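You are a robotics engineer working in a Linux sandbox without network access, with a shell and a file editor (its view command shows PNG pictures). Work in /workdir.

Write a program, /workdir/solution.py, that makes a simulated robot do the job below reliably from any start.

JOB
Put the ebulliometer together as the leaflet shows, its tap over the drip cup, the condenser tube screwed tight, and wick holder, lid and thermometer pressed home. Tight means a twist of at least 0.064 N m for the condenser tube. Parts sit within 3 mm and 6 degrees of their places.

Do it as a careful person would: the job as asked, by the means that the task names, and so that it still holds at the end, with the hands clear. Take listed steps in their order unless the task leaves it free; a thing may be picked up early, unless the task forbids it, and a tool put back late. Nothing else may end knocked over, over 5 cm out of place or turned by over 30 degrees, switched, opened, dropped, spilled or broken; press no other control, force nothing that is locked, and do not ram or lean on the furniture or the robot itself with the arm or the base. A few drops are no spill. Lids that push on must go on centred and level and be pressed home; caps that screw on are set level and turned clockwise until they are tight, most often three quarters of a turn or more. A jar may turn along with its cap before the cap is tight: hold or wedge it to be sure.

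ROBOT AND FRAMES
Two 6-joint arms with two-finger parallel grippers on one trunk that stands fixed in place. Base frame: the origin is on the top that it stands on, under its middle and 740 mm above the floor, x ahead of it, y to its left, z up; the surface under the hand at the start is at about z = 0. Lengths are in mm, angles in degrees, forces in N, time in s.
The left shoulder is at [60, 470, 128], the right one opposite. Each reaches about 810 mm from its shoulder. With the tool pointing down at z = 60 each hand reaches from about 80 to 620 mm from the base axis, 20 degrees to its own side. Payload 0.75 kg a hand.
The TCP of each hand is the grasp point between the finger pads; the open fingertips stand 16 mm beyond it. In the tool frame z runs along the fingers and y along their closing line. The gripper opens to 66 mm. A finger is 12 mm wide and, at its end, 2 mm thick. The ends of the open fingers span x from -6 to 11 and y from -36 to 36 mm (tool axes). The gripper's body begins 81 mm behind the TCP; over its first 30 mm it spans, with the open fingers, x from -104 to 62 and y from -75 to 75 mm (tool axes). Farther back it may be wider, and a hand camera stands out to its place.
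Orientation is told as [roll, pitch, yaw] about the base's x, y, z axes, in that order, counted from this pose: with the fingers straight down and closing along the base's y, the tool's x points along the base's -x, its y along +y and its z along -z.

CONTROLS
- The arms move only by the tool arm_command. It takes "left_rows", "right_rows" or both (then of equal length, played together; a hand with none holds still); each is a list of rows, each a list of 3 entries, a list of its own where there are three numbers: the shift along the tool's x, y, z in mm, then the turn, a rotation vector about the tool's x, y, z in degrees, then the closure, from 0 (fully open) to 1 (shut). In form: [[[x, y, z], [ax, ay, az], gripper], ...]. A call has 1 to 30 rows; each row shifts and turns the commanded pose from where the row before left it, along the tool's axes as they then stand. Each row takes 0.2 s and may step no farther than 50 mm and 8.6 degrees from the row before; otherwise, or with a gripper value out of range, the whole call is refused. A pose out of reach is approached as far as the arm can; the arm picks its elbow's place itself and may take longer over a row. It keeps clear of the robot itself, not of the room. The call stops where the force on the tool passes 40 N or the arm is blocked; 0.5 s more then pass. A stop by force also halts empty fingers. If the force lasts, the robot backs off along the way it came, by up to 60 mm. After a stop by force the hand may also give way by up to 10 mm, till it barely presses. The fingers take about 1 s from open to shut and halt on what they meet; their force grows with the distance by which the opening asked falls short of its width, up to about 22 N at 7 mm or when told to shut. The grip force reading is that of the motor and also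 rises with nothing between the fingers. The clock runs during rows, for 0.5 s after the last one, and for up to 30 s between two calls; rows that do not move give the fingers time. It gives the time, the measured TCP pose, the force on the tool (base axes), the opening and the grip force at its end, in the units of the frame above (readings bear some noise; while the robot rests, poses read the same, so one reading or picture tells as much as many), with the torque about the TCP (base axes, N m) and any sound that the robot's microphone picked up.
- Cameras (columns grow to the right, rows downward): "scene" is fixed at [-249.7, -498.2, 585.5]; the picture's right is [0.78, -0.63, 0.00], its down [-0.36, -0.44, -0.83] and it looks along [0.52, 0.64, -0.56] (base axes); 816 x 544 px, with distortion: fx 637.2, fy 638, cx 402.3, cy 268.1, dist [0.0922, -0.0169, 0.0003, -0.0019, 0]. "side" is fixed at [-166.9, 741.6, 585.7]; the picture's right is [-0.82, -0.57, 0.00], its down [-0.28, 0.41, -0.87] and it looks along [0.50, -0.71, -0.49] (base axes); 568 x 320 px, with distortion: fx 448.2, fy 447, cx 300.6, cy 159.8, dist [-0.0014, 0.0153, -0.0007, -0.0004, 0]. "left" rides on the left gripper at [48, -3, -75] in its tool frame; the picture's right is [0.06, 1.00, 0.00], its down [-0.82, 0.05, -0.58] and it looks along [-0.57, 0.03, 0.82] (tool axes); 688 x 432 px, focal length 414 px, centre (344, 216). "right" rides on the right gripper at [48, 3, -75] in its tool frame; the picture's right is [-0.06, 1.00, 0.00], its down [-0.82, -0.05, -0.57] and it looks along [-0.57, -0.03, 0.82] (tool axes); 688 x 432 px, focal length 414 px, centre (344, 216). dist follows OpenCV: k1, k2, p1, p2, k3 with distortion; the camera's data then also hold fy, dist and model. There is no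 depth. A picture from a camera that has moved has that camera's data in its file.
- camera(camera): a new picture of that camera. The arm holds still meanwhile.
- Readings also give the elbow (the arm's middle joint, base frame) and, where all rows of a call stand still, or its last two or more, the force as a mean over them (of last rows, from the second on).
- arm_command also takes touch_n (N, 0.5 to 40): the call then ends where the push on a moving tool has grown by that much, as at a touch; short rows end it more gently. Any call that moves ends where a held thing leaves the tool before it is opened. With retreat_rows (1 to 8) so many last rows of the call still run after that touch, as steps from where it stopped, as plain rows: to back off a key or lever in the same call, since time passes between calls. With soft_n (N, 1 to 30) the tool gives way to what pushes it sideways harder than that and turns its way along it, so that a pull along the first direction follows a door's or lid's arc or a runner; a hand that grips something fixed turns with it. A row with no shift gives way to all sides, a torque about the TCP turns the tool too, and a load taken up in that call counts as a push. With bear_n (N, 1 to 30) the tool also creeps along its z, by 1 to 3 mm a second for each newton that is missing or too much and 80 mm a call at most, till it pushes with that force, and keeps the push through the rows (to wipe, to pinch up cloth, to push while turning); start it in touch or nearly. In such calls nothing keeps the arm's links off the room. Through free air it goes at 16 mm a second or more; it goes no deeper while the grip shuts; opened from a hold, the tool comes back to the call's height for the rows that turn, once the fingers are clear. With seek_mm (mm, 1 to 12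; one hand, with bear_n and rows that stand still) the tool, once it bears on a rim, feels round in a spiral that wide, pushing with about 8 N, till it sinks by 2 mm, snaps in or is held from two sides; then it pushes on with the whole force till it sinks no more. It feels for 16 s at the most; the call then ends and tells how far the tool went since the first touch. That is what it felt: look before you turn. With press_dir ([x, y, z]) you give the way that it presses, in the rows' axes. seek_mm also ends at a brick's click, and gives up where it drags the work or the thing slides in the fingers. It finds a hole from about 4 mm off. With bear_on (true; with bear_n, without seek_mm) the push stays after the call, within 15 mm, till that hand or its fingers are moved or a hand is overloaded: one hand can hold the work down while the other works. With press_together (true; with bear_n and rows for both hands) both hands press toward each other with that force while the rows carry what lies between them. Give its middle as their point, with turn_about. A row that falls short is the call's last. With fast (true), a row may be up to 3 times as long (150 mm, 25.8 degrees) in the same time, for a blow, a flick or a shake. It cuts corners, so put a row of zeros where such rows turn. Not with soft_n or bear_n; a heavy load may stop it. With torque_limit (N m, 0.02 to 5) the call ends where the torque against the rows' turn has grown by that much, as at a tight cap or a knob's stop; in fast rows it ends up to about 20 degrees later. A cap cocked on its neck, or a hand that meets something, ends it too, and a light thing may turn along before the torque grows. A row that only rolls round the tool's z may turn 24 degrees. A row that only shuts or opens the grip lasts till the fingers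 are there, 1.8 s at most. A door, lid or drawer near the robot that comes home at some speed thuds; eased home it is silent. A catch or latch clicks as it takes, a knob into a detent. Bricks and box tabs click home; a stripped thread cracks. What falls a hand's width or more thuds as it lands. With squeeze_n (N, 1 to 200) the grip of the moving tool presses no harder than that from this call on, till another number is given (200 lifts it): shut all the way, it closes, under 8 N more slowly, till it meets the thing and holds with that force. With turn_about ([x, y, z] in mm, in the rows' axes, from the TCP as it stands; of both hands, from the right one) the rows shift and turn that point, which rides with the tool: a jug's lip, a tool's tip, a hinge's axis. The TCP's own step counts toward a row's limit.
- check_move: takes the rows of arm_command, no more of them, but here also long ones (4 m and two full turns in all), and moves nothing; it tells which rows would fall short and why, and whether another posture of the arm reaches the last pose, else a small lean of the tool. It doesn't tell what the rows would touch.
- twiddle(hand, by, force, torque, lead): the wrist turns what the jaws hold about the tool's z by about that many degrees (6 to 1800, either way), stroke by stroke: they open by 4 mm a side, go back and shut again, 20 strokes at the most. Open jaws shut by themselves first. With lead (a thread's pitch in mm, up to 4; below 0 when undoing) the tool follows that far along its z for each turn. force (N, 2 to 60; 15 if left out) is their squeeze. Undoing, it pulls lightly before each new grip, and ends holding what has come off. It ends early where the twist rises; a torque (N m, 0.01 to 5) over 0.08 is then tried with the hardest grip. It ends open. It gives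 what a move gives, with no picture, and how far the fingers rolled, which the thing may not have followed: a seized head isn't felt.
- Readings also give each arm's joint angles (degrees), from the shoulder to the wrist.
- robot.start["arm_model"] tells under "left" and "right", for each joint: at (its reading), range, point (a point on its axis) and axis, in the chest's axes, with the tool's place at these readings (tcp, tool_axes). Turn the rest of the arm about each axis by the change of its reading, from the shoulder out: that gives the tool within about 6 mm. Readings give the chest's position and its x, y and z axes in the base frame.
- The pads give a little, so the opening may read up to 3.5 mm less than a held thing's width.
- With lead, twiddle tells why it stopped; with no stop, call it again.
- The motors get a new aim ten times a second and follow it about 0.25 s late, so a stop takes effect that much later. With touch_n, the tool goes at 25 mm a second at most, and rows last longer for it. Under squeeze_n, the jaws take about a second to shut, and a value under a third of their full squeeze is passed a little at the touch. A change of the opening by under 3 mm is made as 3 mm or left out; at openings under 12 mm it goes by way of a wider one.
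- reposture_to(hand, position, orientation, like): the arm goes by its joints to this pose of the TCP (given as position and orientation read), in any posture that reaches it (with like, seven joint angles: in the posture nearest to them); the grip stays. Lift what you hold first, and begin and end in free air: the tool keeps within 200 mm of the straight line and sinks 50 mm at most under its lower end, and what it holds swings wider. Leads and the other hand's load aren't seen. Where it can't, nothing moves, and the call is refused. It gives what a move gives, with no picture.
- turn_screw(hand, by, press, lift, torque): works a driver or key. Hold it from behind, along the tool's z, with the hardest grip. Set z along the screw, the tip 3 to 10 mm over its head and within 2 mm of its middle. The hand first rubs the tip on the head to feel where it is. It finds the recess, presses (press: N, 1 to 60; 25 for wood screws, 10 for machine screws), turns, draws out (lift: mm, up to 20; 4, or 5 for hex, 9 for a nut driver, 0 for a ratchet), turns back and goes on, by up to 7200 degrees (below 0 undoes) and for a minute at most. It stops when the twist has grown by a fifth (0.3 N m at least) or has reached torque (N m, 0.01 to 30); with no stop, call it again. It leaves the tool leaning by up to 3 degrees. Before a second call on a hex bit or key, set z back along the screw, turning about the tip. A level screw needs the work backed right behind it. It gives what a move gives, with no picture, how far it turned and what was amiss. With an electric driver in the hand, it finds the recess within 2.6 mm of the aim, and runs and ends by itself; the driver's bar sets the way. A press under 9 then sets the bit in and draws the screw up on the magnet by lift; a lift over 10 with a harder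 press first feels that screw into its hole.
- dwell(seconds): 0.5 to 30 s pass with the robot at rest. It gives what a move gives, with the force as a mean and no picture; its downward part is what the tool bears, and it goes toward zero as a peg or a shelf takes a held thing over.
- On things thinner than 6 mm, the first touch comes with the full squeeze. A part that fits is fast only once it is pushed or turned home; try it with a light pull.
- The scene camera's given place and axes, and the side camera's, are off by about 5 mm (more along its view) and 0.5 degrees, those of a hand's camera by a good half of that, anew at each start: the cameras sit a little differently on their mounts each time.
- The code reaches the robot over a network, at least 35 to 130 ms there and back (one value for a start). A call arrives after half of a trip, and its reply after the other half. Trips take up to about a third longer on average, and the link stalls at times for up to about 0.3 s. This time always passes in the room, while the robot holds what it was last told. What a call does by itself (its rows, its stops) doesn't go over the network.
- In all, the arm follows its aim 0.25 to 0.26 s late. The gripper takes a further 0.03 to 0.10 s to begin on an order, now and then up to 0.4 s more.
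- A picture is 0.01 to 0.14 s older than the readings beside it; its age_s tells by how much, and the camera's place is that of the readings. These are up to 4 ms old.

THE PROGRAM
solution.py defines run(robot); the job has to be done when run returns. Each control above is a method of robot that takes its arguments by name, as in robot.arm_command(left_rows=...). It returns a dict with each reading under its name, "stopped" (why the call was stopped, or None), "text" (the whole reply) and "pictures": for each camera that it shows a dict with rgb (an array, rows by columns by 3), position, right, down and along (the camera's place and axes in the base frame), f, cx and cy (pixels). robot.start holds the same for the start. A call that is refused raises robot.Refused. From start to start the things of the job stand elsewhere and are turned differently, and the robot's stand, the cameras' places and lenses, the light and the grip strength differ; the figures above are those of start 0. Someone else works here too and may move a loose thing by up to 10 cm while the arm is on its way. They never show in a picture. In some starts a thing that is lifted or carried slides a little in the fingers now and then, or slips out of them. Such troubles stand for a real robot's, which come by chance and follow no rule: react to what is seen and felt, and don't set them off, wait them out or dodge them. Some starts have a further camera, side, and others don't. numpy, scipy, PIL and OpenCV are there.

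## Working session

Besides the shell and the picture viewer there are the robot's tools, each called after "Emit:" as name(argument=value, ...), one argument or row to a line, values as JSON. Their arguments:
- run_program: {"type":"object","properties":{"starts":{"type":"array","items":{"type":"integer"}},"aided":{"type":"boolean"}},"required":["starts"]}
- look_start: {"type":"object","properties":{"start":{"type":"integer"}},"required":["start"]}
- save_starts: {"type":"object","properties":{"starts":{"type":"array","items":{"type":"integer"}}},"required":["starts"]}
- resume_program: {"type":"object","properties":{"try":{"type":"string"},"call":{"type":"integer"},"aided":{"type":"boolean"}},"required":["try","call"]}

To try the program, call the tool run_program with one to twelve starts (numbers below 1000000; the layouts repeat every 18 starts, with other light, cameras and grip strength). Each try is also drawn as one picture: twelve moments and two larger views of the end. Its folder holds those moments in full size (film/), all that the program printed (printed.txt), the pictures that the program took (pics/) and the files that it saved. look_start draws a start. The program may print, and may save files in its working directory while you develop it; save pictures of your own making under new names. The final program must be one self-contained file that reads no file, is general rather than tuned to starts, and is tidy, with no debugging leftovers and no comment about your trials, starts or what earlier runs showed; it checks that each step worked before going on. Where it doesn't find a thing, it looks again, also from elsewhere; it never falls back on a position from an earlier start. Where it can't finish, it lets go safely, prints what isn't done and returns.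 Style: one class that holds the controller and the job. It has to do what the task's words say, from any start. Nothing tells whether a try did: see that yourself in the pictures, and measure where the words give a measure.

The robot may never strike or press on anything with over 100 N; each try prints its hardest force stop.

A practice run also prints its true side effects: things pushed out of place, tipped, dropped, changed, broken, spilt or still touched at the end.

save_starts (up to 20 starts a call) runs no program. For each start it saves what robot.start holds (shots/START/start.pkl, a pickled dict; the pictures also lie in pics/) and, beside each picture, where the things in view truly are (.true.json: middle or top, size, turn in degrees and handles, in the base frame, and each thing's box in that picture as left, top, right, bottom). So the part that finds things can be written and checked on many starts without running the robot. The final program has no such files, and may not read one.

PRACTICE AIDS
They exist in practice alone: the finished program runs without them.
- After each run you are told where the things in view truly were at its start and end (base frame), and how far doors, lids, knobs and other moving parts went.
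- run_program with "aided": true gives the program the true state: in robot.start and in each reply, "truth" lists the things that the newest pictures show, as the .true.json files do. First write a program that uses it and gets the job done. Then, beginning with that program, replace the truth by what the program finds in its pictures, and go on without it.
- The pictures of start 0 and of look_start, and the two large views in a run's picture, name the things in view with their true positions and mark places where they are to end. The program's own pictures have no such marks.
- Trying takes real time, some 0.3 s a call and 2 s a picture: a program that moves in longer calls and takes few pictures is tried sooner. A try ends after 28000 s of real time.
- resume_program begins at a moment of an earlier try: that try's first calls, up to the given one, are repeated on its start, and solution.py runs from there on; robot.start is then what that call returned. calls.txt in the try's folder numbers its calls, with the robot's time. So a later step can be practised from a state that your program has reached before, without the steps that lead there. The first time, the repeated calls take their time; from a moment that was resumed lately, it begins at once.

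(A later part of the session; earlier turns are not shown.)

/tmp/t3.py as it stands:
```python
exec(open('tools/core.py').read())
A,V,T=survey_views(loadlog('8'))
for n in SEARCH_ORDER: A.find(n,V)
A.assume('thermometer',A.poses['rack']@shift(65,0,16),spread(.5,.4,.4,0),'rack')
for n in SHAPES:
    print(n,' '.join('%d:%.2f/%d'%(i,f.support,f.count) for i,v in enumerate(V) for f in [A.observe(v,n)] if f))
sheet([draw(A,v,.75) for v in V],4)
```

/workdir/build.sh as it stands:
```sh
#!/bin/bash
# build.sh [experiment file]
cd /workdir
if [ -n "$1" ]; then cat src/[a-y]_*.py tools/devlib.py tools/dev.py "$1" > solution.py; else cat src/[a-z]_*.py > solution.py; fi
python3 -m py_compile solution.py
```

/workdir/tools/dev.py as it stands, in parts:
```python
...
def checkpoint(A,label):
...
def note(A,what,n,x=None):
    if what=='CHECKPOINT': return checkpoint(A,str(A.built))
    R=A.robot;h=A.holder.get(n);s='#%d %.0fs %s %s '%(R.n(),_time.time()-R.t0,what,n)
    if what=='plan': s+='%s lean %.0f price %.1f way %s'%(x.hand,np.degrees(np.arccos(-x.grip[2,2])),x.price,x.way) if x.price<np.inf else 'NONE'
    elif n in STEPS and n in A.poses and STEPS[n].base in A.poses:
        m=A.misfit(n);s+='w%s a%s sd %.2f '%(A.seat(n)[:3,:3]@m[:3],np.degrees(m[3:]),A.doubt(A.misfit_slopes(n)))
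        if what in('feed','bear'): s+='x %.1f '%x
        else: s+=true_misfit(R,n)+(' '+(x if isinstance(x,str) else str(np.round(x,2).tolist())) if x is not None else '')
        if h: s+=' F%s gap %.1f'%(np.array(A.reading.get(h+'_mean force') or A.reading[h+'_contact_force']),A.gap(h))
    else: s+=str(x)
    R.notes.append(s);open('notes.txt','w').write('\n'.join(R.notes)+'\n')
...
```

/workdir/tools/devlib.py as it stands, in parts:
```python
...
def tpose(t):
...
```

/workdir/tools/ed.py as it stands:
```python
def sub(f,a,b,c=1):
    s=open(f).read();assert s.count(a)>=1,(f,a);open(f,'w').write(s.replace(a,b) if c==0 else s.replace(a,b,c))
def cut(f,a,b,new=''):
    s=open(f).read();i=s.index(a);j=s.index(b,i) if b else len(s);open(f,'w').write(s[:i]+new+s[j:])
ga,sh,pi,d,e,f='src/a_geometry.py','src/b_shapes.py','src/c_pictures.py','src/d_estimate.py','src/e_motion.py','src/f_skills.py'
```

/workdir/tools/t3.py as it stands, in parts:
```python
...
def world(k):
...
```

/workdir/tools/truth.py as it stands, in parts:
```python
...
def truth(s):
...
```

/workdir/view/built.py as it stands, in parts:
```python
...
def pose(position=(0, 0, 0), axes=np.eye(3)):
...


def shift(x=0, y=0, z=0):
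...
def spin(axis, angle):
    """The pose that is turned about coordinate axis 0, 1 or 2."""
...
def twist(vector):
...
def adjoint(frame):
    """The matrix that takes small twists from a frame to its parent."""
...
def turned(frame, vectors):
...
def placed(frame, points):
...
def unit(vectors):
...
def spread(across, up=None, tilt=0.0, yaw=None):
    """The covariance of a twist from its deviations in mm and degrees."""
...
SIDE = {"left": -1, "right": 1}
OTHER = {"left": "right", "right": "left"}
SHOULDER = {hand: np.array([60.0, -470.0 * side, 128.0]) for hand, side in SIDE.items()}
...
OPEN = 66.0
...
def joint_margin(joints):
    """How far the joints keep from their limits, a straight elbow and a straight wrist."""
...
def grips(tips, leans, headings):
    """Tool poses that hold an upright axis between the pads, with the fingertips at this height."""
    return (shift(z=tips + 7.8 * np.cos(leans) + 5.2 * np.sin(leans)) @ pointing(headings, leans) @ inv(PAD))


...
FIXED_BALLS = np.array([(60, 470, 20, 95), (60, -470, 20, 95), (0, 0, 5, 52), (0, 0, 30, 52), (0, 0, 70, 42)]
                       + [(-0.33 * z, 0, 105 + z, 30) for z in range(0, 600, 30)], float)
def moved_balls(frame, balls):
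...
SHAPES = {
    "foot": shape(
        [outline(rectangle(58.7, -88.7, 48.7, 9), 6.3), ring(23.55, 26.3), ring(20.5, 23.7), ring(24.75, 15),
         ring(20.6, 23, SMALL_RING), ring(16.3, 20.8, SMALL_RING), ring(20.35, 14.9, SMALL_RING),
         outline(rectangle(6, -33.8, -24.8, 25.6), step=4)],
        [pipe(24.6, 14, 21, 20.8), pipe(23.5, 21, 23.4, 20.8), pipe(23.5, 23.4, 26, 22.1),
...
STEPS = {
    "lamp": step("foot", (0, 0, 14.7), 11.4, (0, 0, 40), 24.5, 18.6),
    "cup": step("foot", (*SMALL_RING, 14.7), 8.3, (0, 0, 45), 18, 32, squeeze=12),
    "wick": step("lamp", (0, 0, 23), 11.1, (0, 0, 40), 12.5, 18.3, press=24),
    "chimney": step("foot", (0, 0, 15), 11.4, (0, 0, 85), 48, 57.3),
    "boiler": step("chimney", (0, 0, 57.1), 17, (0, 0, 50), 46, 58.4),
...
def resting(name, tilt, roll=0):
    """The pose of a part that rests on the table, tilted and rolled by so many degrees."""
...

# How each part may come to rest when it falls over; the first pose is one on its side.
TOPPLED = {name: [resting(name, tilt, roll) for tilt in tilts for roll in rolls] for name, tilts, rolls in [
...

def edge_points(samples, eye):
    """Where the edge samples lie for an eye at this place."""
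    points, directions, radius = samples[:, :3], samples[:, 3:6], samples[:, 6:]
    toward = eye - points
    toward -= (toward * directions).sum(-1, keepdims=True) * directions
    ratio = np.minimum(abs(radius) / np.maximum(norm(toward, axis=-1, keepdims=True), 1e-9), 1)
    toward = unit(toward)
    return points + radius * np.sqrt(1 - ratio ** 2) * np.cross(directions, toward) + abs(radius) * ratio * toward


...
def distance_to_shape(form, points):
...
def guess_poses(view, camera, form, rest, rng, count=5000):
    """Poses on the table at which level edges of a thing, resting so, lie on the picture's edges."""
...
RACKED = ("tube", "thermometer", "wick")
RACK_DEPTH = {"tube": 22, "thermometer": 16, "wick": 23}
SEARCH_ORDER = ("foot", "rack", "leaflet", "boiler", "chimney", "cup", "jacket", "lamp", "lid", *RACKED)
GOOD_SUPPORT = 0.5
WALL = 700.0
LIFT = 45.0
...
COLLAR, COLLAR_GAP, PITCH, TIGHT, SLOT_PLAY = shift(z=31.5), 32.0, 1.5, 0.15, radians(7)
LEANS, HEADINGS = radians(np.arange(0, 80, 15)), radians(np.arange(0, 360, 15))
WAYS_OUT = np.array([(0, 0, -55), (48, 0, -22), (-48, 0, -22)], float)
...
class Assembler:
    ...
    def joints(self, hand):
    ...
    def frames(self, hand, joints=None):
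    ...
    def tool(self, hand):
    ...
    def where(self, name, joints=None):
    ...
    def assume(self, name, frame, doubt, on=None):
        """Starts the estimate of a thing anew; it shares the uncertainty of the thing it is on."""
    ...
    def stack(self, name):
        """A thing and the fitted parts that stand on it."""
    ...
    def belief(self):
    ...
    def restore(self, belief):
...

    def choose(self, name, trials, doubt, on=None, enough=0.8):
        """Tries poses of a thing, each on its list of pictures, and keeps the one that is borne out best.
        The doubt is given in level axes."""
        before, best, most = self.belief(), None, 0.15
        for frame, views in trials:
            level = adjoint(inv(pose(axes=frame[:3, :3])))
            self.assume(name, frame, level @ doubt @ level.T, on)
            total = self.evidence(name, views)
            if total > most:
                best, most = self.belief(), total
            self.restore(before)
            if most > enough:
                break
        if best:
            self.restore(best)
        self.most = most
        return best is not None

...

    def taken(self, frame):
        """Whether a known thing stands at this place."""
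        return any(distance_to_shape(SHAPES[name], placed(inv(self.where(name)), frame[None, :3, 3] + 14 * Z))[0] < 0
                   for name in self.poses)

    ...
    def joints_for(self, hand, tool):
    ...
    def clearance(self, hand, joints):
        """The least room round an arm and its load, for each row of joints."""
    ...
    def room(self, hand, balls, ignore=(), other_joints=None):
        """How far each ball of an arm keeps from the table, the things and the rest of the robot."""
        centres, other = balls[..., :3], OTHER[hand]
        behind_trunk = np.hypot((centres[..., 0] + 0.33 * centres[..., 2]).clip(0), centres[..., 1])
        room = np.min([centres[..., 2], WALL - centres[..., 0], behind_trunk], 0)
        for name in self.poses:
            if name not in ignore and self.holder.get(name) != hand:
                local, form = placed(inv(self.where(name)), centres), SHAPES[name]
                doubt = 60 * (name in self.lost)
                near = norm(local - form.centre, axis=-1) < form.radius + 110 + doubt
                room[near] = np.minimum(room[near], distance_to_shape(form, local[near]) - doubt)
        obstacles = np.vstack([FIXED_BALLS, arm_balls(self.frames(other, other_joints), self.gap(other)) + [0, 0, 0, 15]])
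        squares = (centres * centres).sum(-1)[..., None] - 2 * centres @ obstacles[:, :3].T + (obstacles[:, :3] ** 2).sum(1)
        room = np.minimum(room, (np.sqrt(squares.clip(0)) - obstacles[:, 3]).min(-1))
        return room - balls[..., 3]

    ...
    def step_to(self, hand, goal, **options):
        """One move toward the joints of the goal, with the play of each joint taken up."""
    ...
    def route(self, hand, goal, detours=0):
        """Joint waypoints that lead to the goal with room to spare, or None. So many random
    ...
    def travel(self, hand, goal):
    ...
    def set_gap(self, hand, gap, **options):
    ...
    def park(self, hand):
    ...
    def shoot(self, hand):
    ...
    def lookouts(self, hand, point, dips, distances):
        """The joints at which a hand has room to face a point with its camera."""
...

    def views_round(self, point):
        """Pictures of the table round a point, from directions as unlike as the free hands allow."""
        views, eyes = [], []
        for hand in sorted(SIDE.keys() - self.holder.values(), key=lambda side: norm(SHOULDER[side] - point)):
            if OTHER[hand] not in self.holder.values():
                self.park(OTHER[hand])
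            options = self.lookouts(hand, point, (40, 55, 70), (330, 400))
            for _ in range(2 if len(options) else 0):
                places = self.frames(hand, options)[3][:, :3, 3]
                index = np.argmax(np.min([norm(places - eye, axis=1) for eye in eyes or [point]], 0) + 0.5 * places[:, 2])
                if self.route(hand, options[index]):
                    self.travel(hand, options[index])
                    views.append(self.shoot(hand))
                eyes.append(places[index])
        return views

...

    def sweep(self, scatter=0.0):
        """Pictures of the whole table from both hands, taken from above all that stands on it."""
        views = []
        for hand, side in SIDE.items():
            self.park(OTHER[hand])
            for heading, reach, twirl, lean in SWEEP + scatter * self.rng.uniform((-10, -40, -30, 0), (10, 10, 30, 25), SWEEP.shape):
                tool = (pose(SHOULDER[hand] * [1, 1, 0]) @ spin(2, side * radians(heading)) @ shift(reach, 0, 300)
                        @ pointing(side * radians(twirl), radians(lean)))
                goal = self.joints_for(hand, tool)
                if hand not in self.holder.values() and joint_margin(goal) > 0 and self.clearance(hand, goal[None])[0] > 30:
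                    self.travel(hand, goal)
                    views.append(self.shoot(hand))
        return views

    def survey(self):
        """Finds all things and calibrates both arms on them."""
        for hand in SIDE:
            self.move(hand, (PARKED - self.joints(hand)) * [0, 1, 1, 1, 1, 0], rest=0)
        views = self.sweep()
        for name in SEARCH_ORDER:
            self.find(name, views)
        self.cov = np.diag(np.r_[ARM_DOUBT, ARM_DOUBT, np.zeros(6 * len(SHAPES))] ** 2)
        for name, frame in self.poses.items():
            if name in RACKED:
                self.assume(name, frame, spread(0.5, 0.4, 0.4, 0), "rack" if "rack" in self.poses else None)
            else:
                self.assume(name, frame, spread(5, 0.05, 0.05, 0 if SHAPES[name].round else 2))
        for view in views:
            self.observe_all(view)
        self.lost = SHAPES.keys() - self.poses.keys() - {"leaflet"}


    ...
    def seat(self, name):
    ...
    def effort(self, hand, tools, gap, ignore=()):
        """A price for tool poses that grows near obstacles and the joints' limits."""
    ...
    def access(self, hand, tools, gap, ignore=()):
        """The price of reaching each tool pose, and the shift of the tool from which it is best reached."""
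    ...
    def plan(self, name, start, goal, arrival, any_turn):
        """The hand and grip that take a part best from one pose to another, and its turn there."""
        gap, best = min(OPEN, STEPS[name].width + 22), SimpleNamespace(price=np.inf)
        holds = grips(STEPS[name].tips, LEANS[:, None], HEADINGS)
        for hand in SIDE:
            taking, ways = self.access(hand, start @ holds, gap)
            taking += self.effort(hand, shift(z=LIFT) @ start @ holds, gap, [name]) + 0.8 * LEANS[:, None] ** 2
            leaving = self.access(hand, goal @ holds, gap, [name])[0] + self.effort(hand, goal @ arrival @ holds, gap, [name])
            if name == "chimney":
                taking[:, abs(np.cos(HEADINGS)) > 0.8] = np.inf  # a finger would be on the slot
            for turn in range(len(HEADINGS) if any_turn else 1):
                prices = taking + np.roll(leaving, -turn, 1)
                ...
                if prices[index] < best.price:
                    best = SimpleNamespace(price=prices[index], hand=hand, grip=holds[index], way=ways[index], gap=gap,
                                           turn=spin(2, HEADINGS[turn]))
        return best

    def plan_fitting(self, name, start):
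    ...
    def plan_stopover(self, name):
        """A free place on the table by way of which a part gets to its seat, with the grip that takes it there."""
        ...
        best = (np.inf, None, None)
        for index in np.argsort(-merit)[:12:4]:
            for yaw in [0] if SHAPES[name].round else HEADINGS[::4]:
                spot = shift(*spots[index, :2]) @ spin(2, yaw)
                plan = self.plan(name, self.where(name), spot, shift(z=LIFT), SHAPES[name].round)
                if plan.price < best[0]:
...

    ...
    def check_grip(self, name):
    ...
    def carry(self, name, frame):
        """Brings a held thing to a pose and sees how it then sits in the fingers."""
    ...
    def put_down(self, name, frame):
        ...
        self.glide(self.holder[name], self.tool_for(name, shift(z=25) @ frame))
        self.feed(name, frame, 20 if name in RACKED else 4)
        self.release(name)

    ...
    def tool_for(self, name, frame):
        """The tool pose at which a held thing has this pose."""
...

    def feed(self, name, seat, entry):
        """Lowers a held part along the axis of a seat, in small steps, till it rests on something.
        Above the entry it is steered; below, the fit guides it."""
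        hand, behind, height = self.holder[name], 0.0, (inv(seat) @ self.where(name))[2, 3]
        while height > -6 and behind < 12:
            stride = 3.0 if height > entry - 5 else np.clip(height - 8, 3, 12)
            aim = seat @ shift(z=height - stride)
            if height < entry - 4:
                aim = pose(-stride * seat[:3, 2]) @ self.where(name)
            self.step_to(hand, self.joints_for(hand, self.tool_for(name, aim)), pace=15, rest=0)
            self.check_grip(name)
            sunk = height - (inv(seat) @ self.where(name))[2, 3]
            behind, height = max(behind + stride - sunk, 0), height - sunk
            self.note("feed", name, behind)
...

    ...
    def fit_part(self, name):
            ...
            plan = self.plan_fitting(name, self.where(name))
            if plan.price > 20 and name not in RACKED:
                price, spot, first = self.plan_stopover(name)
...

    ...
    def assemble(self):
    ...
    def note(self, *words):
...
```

View /workdir/view/a.png

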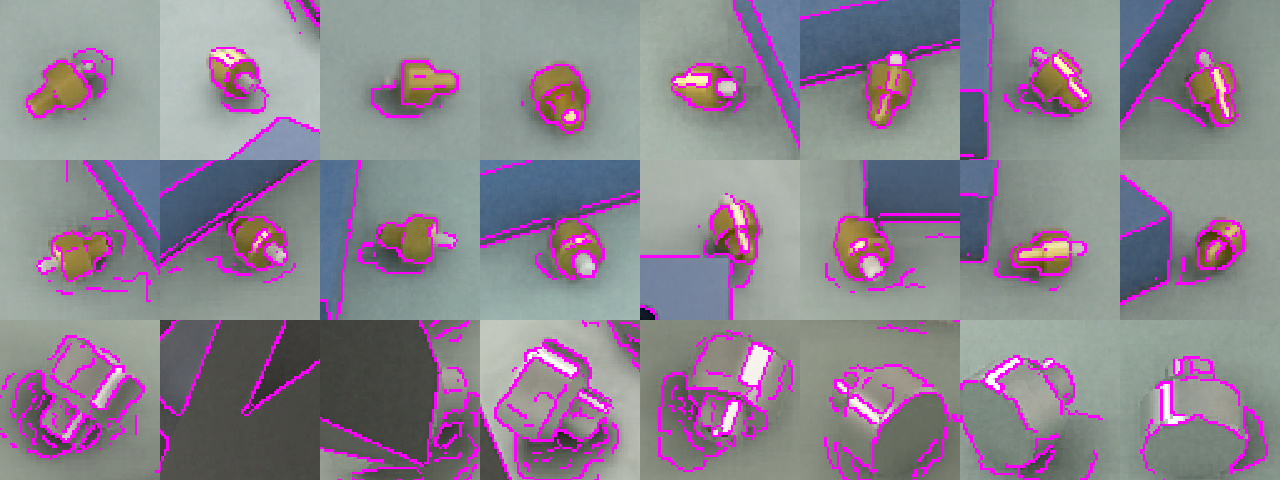

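```bash
cd /workdir && export OMP_NUM_THREADS=1 && cat > /tmp/e.py <<'E'
exec(open('tools/ed.py').read())
cut(sh,"# How each part may come to rest","def edge_points",'''# How each part may come to rest when it falls over; the first pose is one flat on its side.
TOPPLED = {name: [resting(name, tilt, roll) for tilt in tilts for roll in rolls] for name, tilts, rolls in [
    ("lamp", (90, 122), [0]), ("cup", (87.5, 180), [0]), ("wick", (90, 63), [0]), ("chimney", [90], (-90, 90)),
    ("boiler", [90], (0, -60, -120, -180)), ("tube", (95, 60, 70, 80, 110), [0]), ("jacket", (90, 180), [0]),
    ("lid", (90, 180), [0]), ("thermometer", (91.5, 70, 77, 84, 98, 105), [0])]}
for racked in ("wick", "thermometer"):
    TOPPLED[racked].append(shift(z=SHAPES["rack"].height) @ TOPPLED[racked][0])


''')
cut(d,'''    def choose(self''','''    def taken(self''','''    def candidates(self, name, views, toppled):
        """Poses that a thing may have: in its seat, in the rack, or on the table, there also in these
        toppled poses. Each comes with its doubt in level axes, what it stands on, and the pictures."""
        if name in self.origin:
            rule = STEPS[name]
            yield self.seat(name) @ shift(z=rule.entry / 2), spread(2, rule.entry / 2, 4), rule.base, views
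        if name in RACKED and "rack" in self.poses:
            for x in (-65, 0, 65):
                hole = self.poses["rack"] @ shift(x, 0, RACK_DEPTH[name])
                if all(norm(hole - self.where(other)) > 30 for other in RACKED if other in self.poses):
                    yield hole, spread(0.5, 5 if toppled else 0.4, 0.4, 0), "rack", views
        guesses = [(support, frame, view) for rest in [np.eye(4)] * (name not in RACKED) + toppled for view in views
                   for support, frame in guess_poses(view, self.frames(view.hand, view.joints[view.hand])[3], SHAPES[name],
                                                     rest, self.rng) if not self.taken(frame)]
        for _, frame, view in sorted(guesses, key=lambda guess: -guess[0])[:8 + 6 * len(toppled)]:
            doubt = spread(15, 0.05, 0.05, 0 if SHAPES[name].round else 6) if frame[2, 2] > 0.9 else spread(8, 1, 2.5, 6)
            yield frame, doubt, None, [view] + [other for other in views if other is not view]

    def find(self, name, views, toppled):
        """Keeps the pose of a thing that the pictures bear out best. Gives its evidence, or 0 without one."""
        self.poses.pop(name, None)
        before, best, most = self.belief(), None, 0.15
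        for frame, doubt, on, pictures in self.candidates(name, views, toppled):
            level = adjoint(inv(pose(axes=frame[:3, :3])))
            self.assume(name, frame, level @ doubt @ level.T, on)
            total = self.evidence(name, pictures)
            if total > most:
                best, most = self.belief(), total
            self.restore(before)
            if most > SURE and not toppled:
                break
        self.restore(best or before)
        return most if best else 0

''')
sub(d,"GOOD_SUPPORT = 0.5\n","GOOD_SUPPORT, SURE = 0.5, 0.8\n")
sub(d,"LEANS, HEADINGS = radians(np.arange(0, 80, 15)), radians(np.arange(0, 360, 15))","LEANS, HEADINGS = radians(np.arange(0, 80, 15)), radians(np.arange(-180, 180, 15))")
sub(e,"self.find(name, views)\n","self.find(name, views, [])\n")
cut(e,"    def views_round(self","    def sweep(self",'''    def views_round(self, point, distances):
        """Pictures of the table round a point, from directions as unlike as the free hands allow."""
        views, eyes = [], []
        for hand in sorted(SIDE.keys() - self.holder.values(), key=lambda side: norm(SHOULDER[side] - point)):
            options = self.lookouts(hand, point, (40, 55, 70), distances)
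            if len(options) and OTHER[hand] not in self.holder.values():
                self.park(OTHER[hand])
                options = self.lookouts(hand, point, (40, 55, 70), distances)
            for _ in range(min(len(options), 2 if views else 3)):
                places = self.frames(hand, options)[3][:, :3, 3]
                index = np.argmax(np.min([norm(places - eye, axis=1) for eye in eyes or [point]], 0) + 0.5 * places[:, 2])
                if self.route(hand, options[index]):
                    self.travel(hand, options[index])
                    views.append(self.shoot(hand))
                eyes.append(places[index])
        return views

    def relocate(self, name):
        """Finds again a thing that has been moved or dropped. Till it is sure, it looks round the last
        place, closely at the best guess, over the whole table and closely once more."""
        views = []
        for distances in ((330, 400), (210, 250), None, (210, 250)):
            if distances and name in self.poses:
                views += self.views_round(placed(self.poses[name], SHAPES[name].centre[None])[0] * [1, 1, 0], distances)
            elif not distances:
                views += self.sweep(1)
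            evidence = self.refind(name, views)
            self.note("refind", name, evidence)
            if evidence > SURE:
                break
        if not evidence:
            raise RuntimeError(f"the {name} is nowhere to be seen")
        self.lost.discard(name)

    def refind(self, name, views):
        """Looks for a thing in these pictures; what stands on it goes with it."""
        before, last = self.belief(), self.poses.get(name)
        riders = [part for part in RACKED if part not in self.origin] if name == "rack" else self.stack(name)[1:]
        offsets = {rider: inv(last) @ self.poses.pop(rider) for rider in riders if rider in self.poses and last is not None}
        evidence = self.find(name, views, [] if name in self.built else TOPPLED.get(name, []))
        if not evidence:
            self.restore(before)
            return 0
        for rider, offset in offsets.items():
            self.assume(rider, self.poses[name] @ offset, spread(0.7, 0.3, 0.5), name)
        return evidence

''')
cut(e,"                doubt = 60 * (name in self.lost)","        obstacles = np.vstack([FIXED",'''                near = norm(local - form.centre, axis=-1) < form.radius + 170
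                distance = distance_to_shape(form, local[near])
                if name in self.lost:  # it may be anywhere near its last place
                    distance = np.maximum(distance - 60, np.minimum(distance, balls[near][:, 3] + 10))
                room[near] = np.minimum(room[near], distance)
''')
sub(e,"form.radius + 170","form.radius + 110 + 60 * (name in self.lost)")
sub(ga,"tips + 7.8 * np.cos(leans) + 5.2 * np.sin(leans)","tips + 7.8 * abs(np.cos(leans)) + 5.2 * abs(np.sin(leans))")
sub(f,'''        holds = grips(STEPS[name].tips, LEANS[:, None], HEADINGS)
        for hand in SIDE:
            taking, ways = self.access(hand, start @ holds, gap)
            taking += self.effort(hand, shift(z=LIFT) @ start @ holds, gap, [name]) + 0.8 * LEANS[:, None] ** 2
''','''        leans = (LEANS if start[2, 2] > 0.9 else HEADINGS)[:, None]
        holds = grips(STEPS[name].tips, leans, HEADINGS)
        lowest = placed(start @ holds, np.array([(x, y * gap / 2, 16) for x in (-2, 8) for y in (-1, 1)]))[..., 2].min(-1)
        holds = inv(start) @ shift(z=(1.5 - lowest).clip(0, 6)) @ start @ holds
        for hand in SIDE:
            taking, ways = self.access(hand, start @ holds, gap)
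            taking += self.effort(hand, shift(z=LIFT) @ start @ holds, gap, [name]) + 0.8 * leans ** 2
''')
sub(f,"turn=spin(2, HEADINGS[turn]))","turn=spin(2, HEADINGS[turn] - HEADINGS[0]))")
sub(f,'''        for index in np.argsort(-merit)[:12:4]:
            for yaw in [0] if SHAPES[name].round else HEADINGS[::4]:
                spot = shift(*spots[index, :2]) @ spin(2, yaw)
''','''        rests = [spin(2, yaw) for yaw in ([0] if SHAPES[name].round else HEADINGS[::4]) if name not in RACKED]
        if self.where(name)[2, 2] < 0.9:
            centred = pose(-turned(TOPPLED[name][0], SHAPES[name].centre) * [1, 1, 0]) @ TOPPLED[name][0]
            rests += list(spin(2, HEADINGS[::4]) @ centred)
        for index in np.argsort(-merit)[:12:4]:
            for rest in rests:
                spot = shift(*spots[index, :2]) @ rest
''')
sub(f,"if plan.price > 20 and name not in RACKED:","if plan.price > 20:")
cut(f,"    def feed(self","            self.step_to(hand, self.joints_for(hand, self.tool_for(name, aim))",'''    def feed(self, name, seat, entry):
        """Lowers a held part along the axis of a seat, in small steps, till it rests on something.
        Above the entry it is steered; below, the fit guides it."""
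        hand, up = self.holder[name], seat[:3, 2] if seat[2, 2] > 0.9 else Z

        def rise():
            return up @ (self.where(name) - seat)[:3, 3]

        behind, height = 0.0, rise()
        while height > -6 and behind < 12:
            stride = 3.0 if height > entry - 5 else np.clip(height - 8, 3, 12)
            aim = pose(-stride * up) @ (self.where(name) if height < entry - 4 else pose(height * up) @ seat)
''')
sub(f,"sunk = height - (inv(seat) @ self.where(name))[2, 3]","sunk = height - rise()",0)
sub(f,"self.feed(name, frame, 20 if name in RACKED else 4)","self.feed(name, frame, 20 if name in RACKED and frame[2, 2] > 0.9 else 4)")
E
python3 /tmp/e.py; grep -n "HEADINGS" src/*.py | cut -c1-170; cat > tools/t8.py <<'E'
exec(open('tools/t3.py').read().split("if __name__")[0])
rng=np.random.default_rng(int(sys.argv[1]))
for k in map(int,sys.argv[2:]):
    A=world(k)
    for n in STEPS:
        if n not in A.poses: A.poses[n]=A.seat(n);continue
        for rest in TOPPLED[n][:2]:
            if n=='tube' and rest is not TOPPLED[n][0] or n=='thermometer' and rest is not TOPPLED[n][0]: continue
            p0=A.poses[n][:3,3]
            for _ in range(100):
                w=shift(*(p0[:2]+rng.normal(size=2)*60))@spin(2,rng.uniform(0,7))@rest;b=moved_balls(w,SHAPES[n].balls)
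                if b[:,0].min()>0 and np.min([distance_to_shape(SHAPES[o],placed(inv(A.where(o)),b[:,:3]))-b[:,3] for o in A.poses if o!=n])>0 and min(norm(b[:,:3]-c[:3],axis=1).min()-c[3] for c in FIXED_BALLS)>20: break
            keep=A.poses[n];A.poses[n]=w;t0=time.time();p=A.plan_fitting(n,w)
            s=lambda p:'NONE' if p.price==np.inf else '%s lean %d/%.0f'%(p.hand[0],round(np.degrees(np.arctan2(p.grip[2,0],-p.grip[2,2]))),p.price)
            o='%d %s tilt %.0f at %s direct %s'%(k,n,np.degrees(np.arccos(rest[2,2])),w[:2,3].round(),s(p))
            if p.price>20:
                pr,spot,first=A.plan_stopover(n);o+=' | via %.0f %s'%(pr,'' if spot is None else 'tilt %.0f %s'%(np.degrees(np.arccos(spot[2,2])),s(first)))
            print(o,'%.0fs'%(time.time()-t0),flush=True);A.poses[n]=keep
        A.poses[n]=A.seat(n)
E
(python3 tools/t8.py 0 0 5 > /tmp/o0 2>&1 & python3 tools/t8.py 1 7 8 > /tmp/o1 2>&1; wait); cat /tmp/o0 /tmp/o1 | sort -k2,4 -s
```

```text
src/d_estimate.py:17:LEANS, HEADINGS = radians(np.arange(0, 80, 15)), radians(np.arange(-180, 180, 15))
src/e_motion.py:166:        heading, dip, distance = (grid.ravel() for grid in np.meshgrid(HEADINGS, radians(dips), distances))
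src/f_skills.py:75:        leans = (LEANS if start[2, 2] > 0.9 else HEADINGS)[:, None]
src/f_skills.py:76:        holds = grips(STEPS[name].tips, leans, HEADINGS)
src/f_skills.py:84:                taking[:, abs(np.cos(HEADINGS)) > 0.8] = np.inf  # a finger would be on the slot
src/f_skills.py:85:            for turn in range(len(HEADINGS) if any_turn else 1):
src/f_skills.py:90:                                           turn=spin(2, HEADINGS[turn] - HEADINGS[0]))
src/f_skills.py:103:        rests = [spin(2, yaw) for yaw in ([0] if SHAPES[name].round else HEADINGS[::4]) if name not in RACKED]
src/f_skills.py:106:            rests += list(spin(2, HEADINGS[::4]) @ centred)
src/f_skills.py:405:        plan = self.plan_hold("tube", COLLAR @ pointing(HEADINGS, 0), COLLAR_GAP)
src/f_skills.py:421:        plan = self.plan_hold("boiler", grips(STEPS["boiler"].tips, LEANS[:, None], HEADINGS).reshape(-1, 4, 4), OPEN)
0 boiler tilt 90 at [358. 380.] direct l lean -60/8 1s
0 boiler tilt 90 at [353. 395.] direct l lean -60/6 1s
5 boiler tilt 90 at [378. 315.] direct l lean 75/8 0s
5 boiler tilt 90 at [337. 388.] direct l lean -60/6 0s
7 boiler tilt 90 at [265. 195.] direct r lean 60/8 0s
7 boiler tilt 90 at [250. 191.] direct NONE | via 12 tilt 0 l lean -60/6 8s
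8 boiler tilt 90 at [346. 280.] direct l lean 60/6 1s
8 boiler tilt 90 at [429. 343.] direct l lean -75/9 0s
0 chimney tilt 90 at [209. 283.] direct l lean -60/7 1s
0 chimney tilt 90 at [238. 226.] direct NONE | via 12 tilt 0 l lean -60/7 7s
5 chimney tilt 90 at [347. 107.] direct l lean 60/12 0s
5 chimney tilt 90 at [405. 152.] direct NONE | via inf  15s
7 chimney tilt 90 at [ 94. 101.] direct NONE | via 12 tilt 90 l lean -90/6 12s
7 chimney tilt 90 at [86. 36.] direct l lean 60/6 1s
8 chimney tilt 90 at [ 42. 264.] direct l lean -60/7 0s
8 chimney tilt 90 at [134. 257.] direct NONE | via 14 tilt 0 l lean -75/9 6s
0 cup tilt 180 at [94. 89.] direct NONE | via 21 tilt 88 l lean -135/13 7s
5 cup tilt 180 at [234. 441.] direct NONE | via 21 tilt 88 l lean -135/12 4s
7 cup tilt 180 at [372. 122.] direct NONE | via 15 tilt 88 l lean 120/10 5s
8 cup tilt 180 at [144. 364.] direct NONE | via 23 tilt 88 l lean -135/12 4s
0 cup tilt 88 at [248. 183.] direct NONE | via inf  13s
5 cup tilt 88 at [317. 375.] direct l lean -75/21 | via 7 tilt 88 l lean 90/4 6s
7 cup tilt 88 at [322. 155.] direct l lean -75/25 | via 8 tilt 88 l lean 90/3 7s
8 cup tilt 88 at [ 95. 336.] direct NONE | via inf  8s
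0 jacket tilt 180 at [ 398. -255.] direct NONE | via 11 tilt 90 r lean 120/8 5s
5 jacket tilt 180 at [449. 127.] direct l lean 120/16 0s
7 jacket tilt 180 at [  79. -228.] direct r lean 120/16 0s
8 jacket tilt 180 at [  27. -312.] direct r lean 120/29 | via 19 tilt 90 r lean -135/17 4s
0 jacket tilt 90 at [ 466. -256.] direct r lean -90/5 0s
5 jacket tilt 90 at [408. 122.] direct l lean 90/6 0s
7 jacket tilt 90 at [  69. -165.] direct r lean 60/3 0s
8 jacket tilt 90 at [  70. -285.] direct r lean 60/5 0s
0 lamp tilt 122 at [ 63. 149.] direct NONE | via 10 tilt 90 l lean 90/7 7s
5 lamp tilt 122 at [282.  10.] direct NONE | via 12 tilt 90 r lean 120/10 7s
7 lamp tilt 122 at [180. 325.] direct NONE | via 13 tilt 90 l lean -105/9 6s
8 lamp tilt 122 at [388.  82.] direct l lean -75/18 0s
0 lamp tilt 90 at [ 65. 173.] direct l lean -75/14 0s
5 lamp tilt 90 at [122.  55.] direct r lean 45/4 0s
7 lamp tilt 90 at [279. 320.] direct l lean -45/4 0s
8 lamp tilt 90 at [422. 151.] direct l lean -60/5 0s
0 lid tilt 180 at [ 245. -142.] direct l lean 120/46 | via 21 tilt 90 r lean 120/18 6s
5 lid tilt 180 at [ 184. -214.] direct r lean 120/37 | via 23 tilt 90 r lean 120/20 7s
7 lid tilt 180 at [120. -94.] direct r lean 120/25 | via 20 tilt 90 l lean 120/18 6s
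8 lid tilt 180 at [ 195. -153.] direct r lean 120/31 | via 30 tilt 90 r lean 120/28 11s
0 lid tilt 90 at [ 120. -201.] direct r lean 90/3 0s
5 lid tilt 90 at [  17. -162.] direct r lean -75/4 0s
7 lid tilt 90 at [ 88. -52.] direct r lean -75/3 0s
8 lid tilt 90 at [ 204. -240.] direct r lean -75/2 0s
0 thermometer tilt 92 at [ 364. -241.] direct r lean 75/5 0s
5 thermometer tilt 92 at [ 334. -194.] direct r lean -75/4 0s
7 thermometer tilt 92 at [ 361. -428.] direct r lean 60/3 0s
8 thermometer tilt 92 at [ 338. -292.] direct r lean 60/3 0s
0 tube tilt 95 at [ 223. -115.] direct r lean 60/3 1s
5 tube tilt 95 at [ 273. -173.] direct l lean 60/4 0s
7 tube tilt 95 at [ 335. -429.] direct r lean 60/4 0s
8 tube tilt 95 at [ 231. -140.] direct r lean 75/5 1s
0 wick tilt 63 at [ 253. -107.] direct r lean -45/3 1s
5 wick tilt 63 at [370.  13.] direct NONE | via inf  7s
7 wick tilt 63 at [ 343. -313.] direct NONE | via inf  8s
8 wick tilt 63 at [430. -93.] direct l lean 30/5 0s
0 wick tilt 90 at [157. -87.] direct r lean 45/6 1s
5 wick tilt 90 at [449. -75.] direct NONE | via 12 tilt 90 r lean -105/9 5s
7 wick tilt 90 at [ 346. -308.] direct r lean -60/7 1s
8 wick tilt 90 at [ 409. -124.] direct r lean 60/25 | via 19 tilt 90 r lean -105/15 13s
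```

```bash
cd /workdir && cat > exp/slips.py <<'E'
def experiment(A,R):
    s=A.survey;rng=np.random.default_rng(int(abs(R.start['left_position'][0])*10+abs(R.start['right_position'][1])*1000))
    def survey(): s();R.notes.clear();R.notes.append('#0 survey '+' '.join('%s %.0f'%(n[:4],norm((tpose(R.truth[n])-A.poses[n])[:3,3])) for n in A.poses if n in R.truth));A.drawing=2;A.lost and print('lost',A.lost);checkpoint(A,'survey')
    todo=set(rng.choice(list(STEPS),3,replace=False).tolist());carry=A.carry;reloc=A.relocate
    def slip(n,frame):
        if n in todo:
            todo.discard(n);h=A.holder[n]
            for k in range(30):
                up=rng.uniform(10,70);d=unit((A.where('foot')-A.where(n))[:3,3]*[1,1,0])*rng.uniform(0,.8)*up+np.r_[rng.normal(size=2)*(25 if n in RACKED else 5),0]
                t=pose(d+up*Z)@A.tool(h)@twist(np.r_[0,0,0,radians(rng.normal(size=3)*7)]);g=A.joints_for(h,t)
                if joint_margin(g)>0 and A.clearance(h,g[None])[0]>15 and A.route(h,g): A.travel(h,g);break
            A.set_gap(h,OPEN);R.dwell(seconds=1);A.set_gap(h,0);A.check_grip(n)
        carry(n,frame)
    def relocate(n):
        try: reloc(n)
        finally:
            t=R.truth[n];w=A.where(n);print('  ',n,'truly at',t['centre'],'tilt',t['tilt'],'found miss %.0f tilt %.0f'%(norm(placed(w,np.array([[0,{'boiler':-17,'foot':-20}.get(n,0),SHAPES[n].height/2]]))[0]-t['centre']),np.degrees(np.arccos(w[2,2].clip(-1,1)))))
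            checkpoint(A,'relocated '+n)
    A.carry=slip;A.relocate=relocate;A.survey=survey;A.assemble()
E
python3 - <<'E'
exec(open('/workdir/tools/ed.py').read())
sub('/workdir/tools/dev.py',"'%s lean %.0f price %.1f way %s'%(x.hand,np.degrees(np.arccos(-x.grip[2,2])),x.price,x.way)","'%s lean %.0f price %.1f way %s'%(x.hand,np.degrees(np.arctan2(x.grip[2,0],-x.grip[2,2])),x.price,x.way)")
E
./build.sh exp/slips.py
```

```text
(no output)
```

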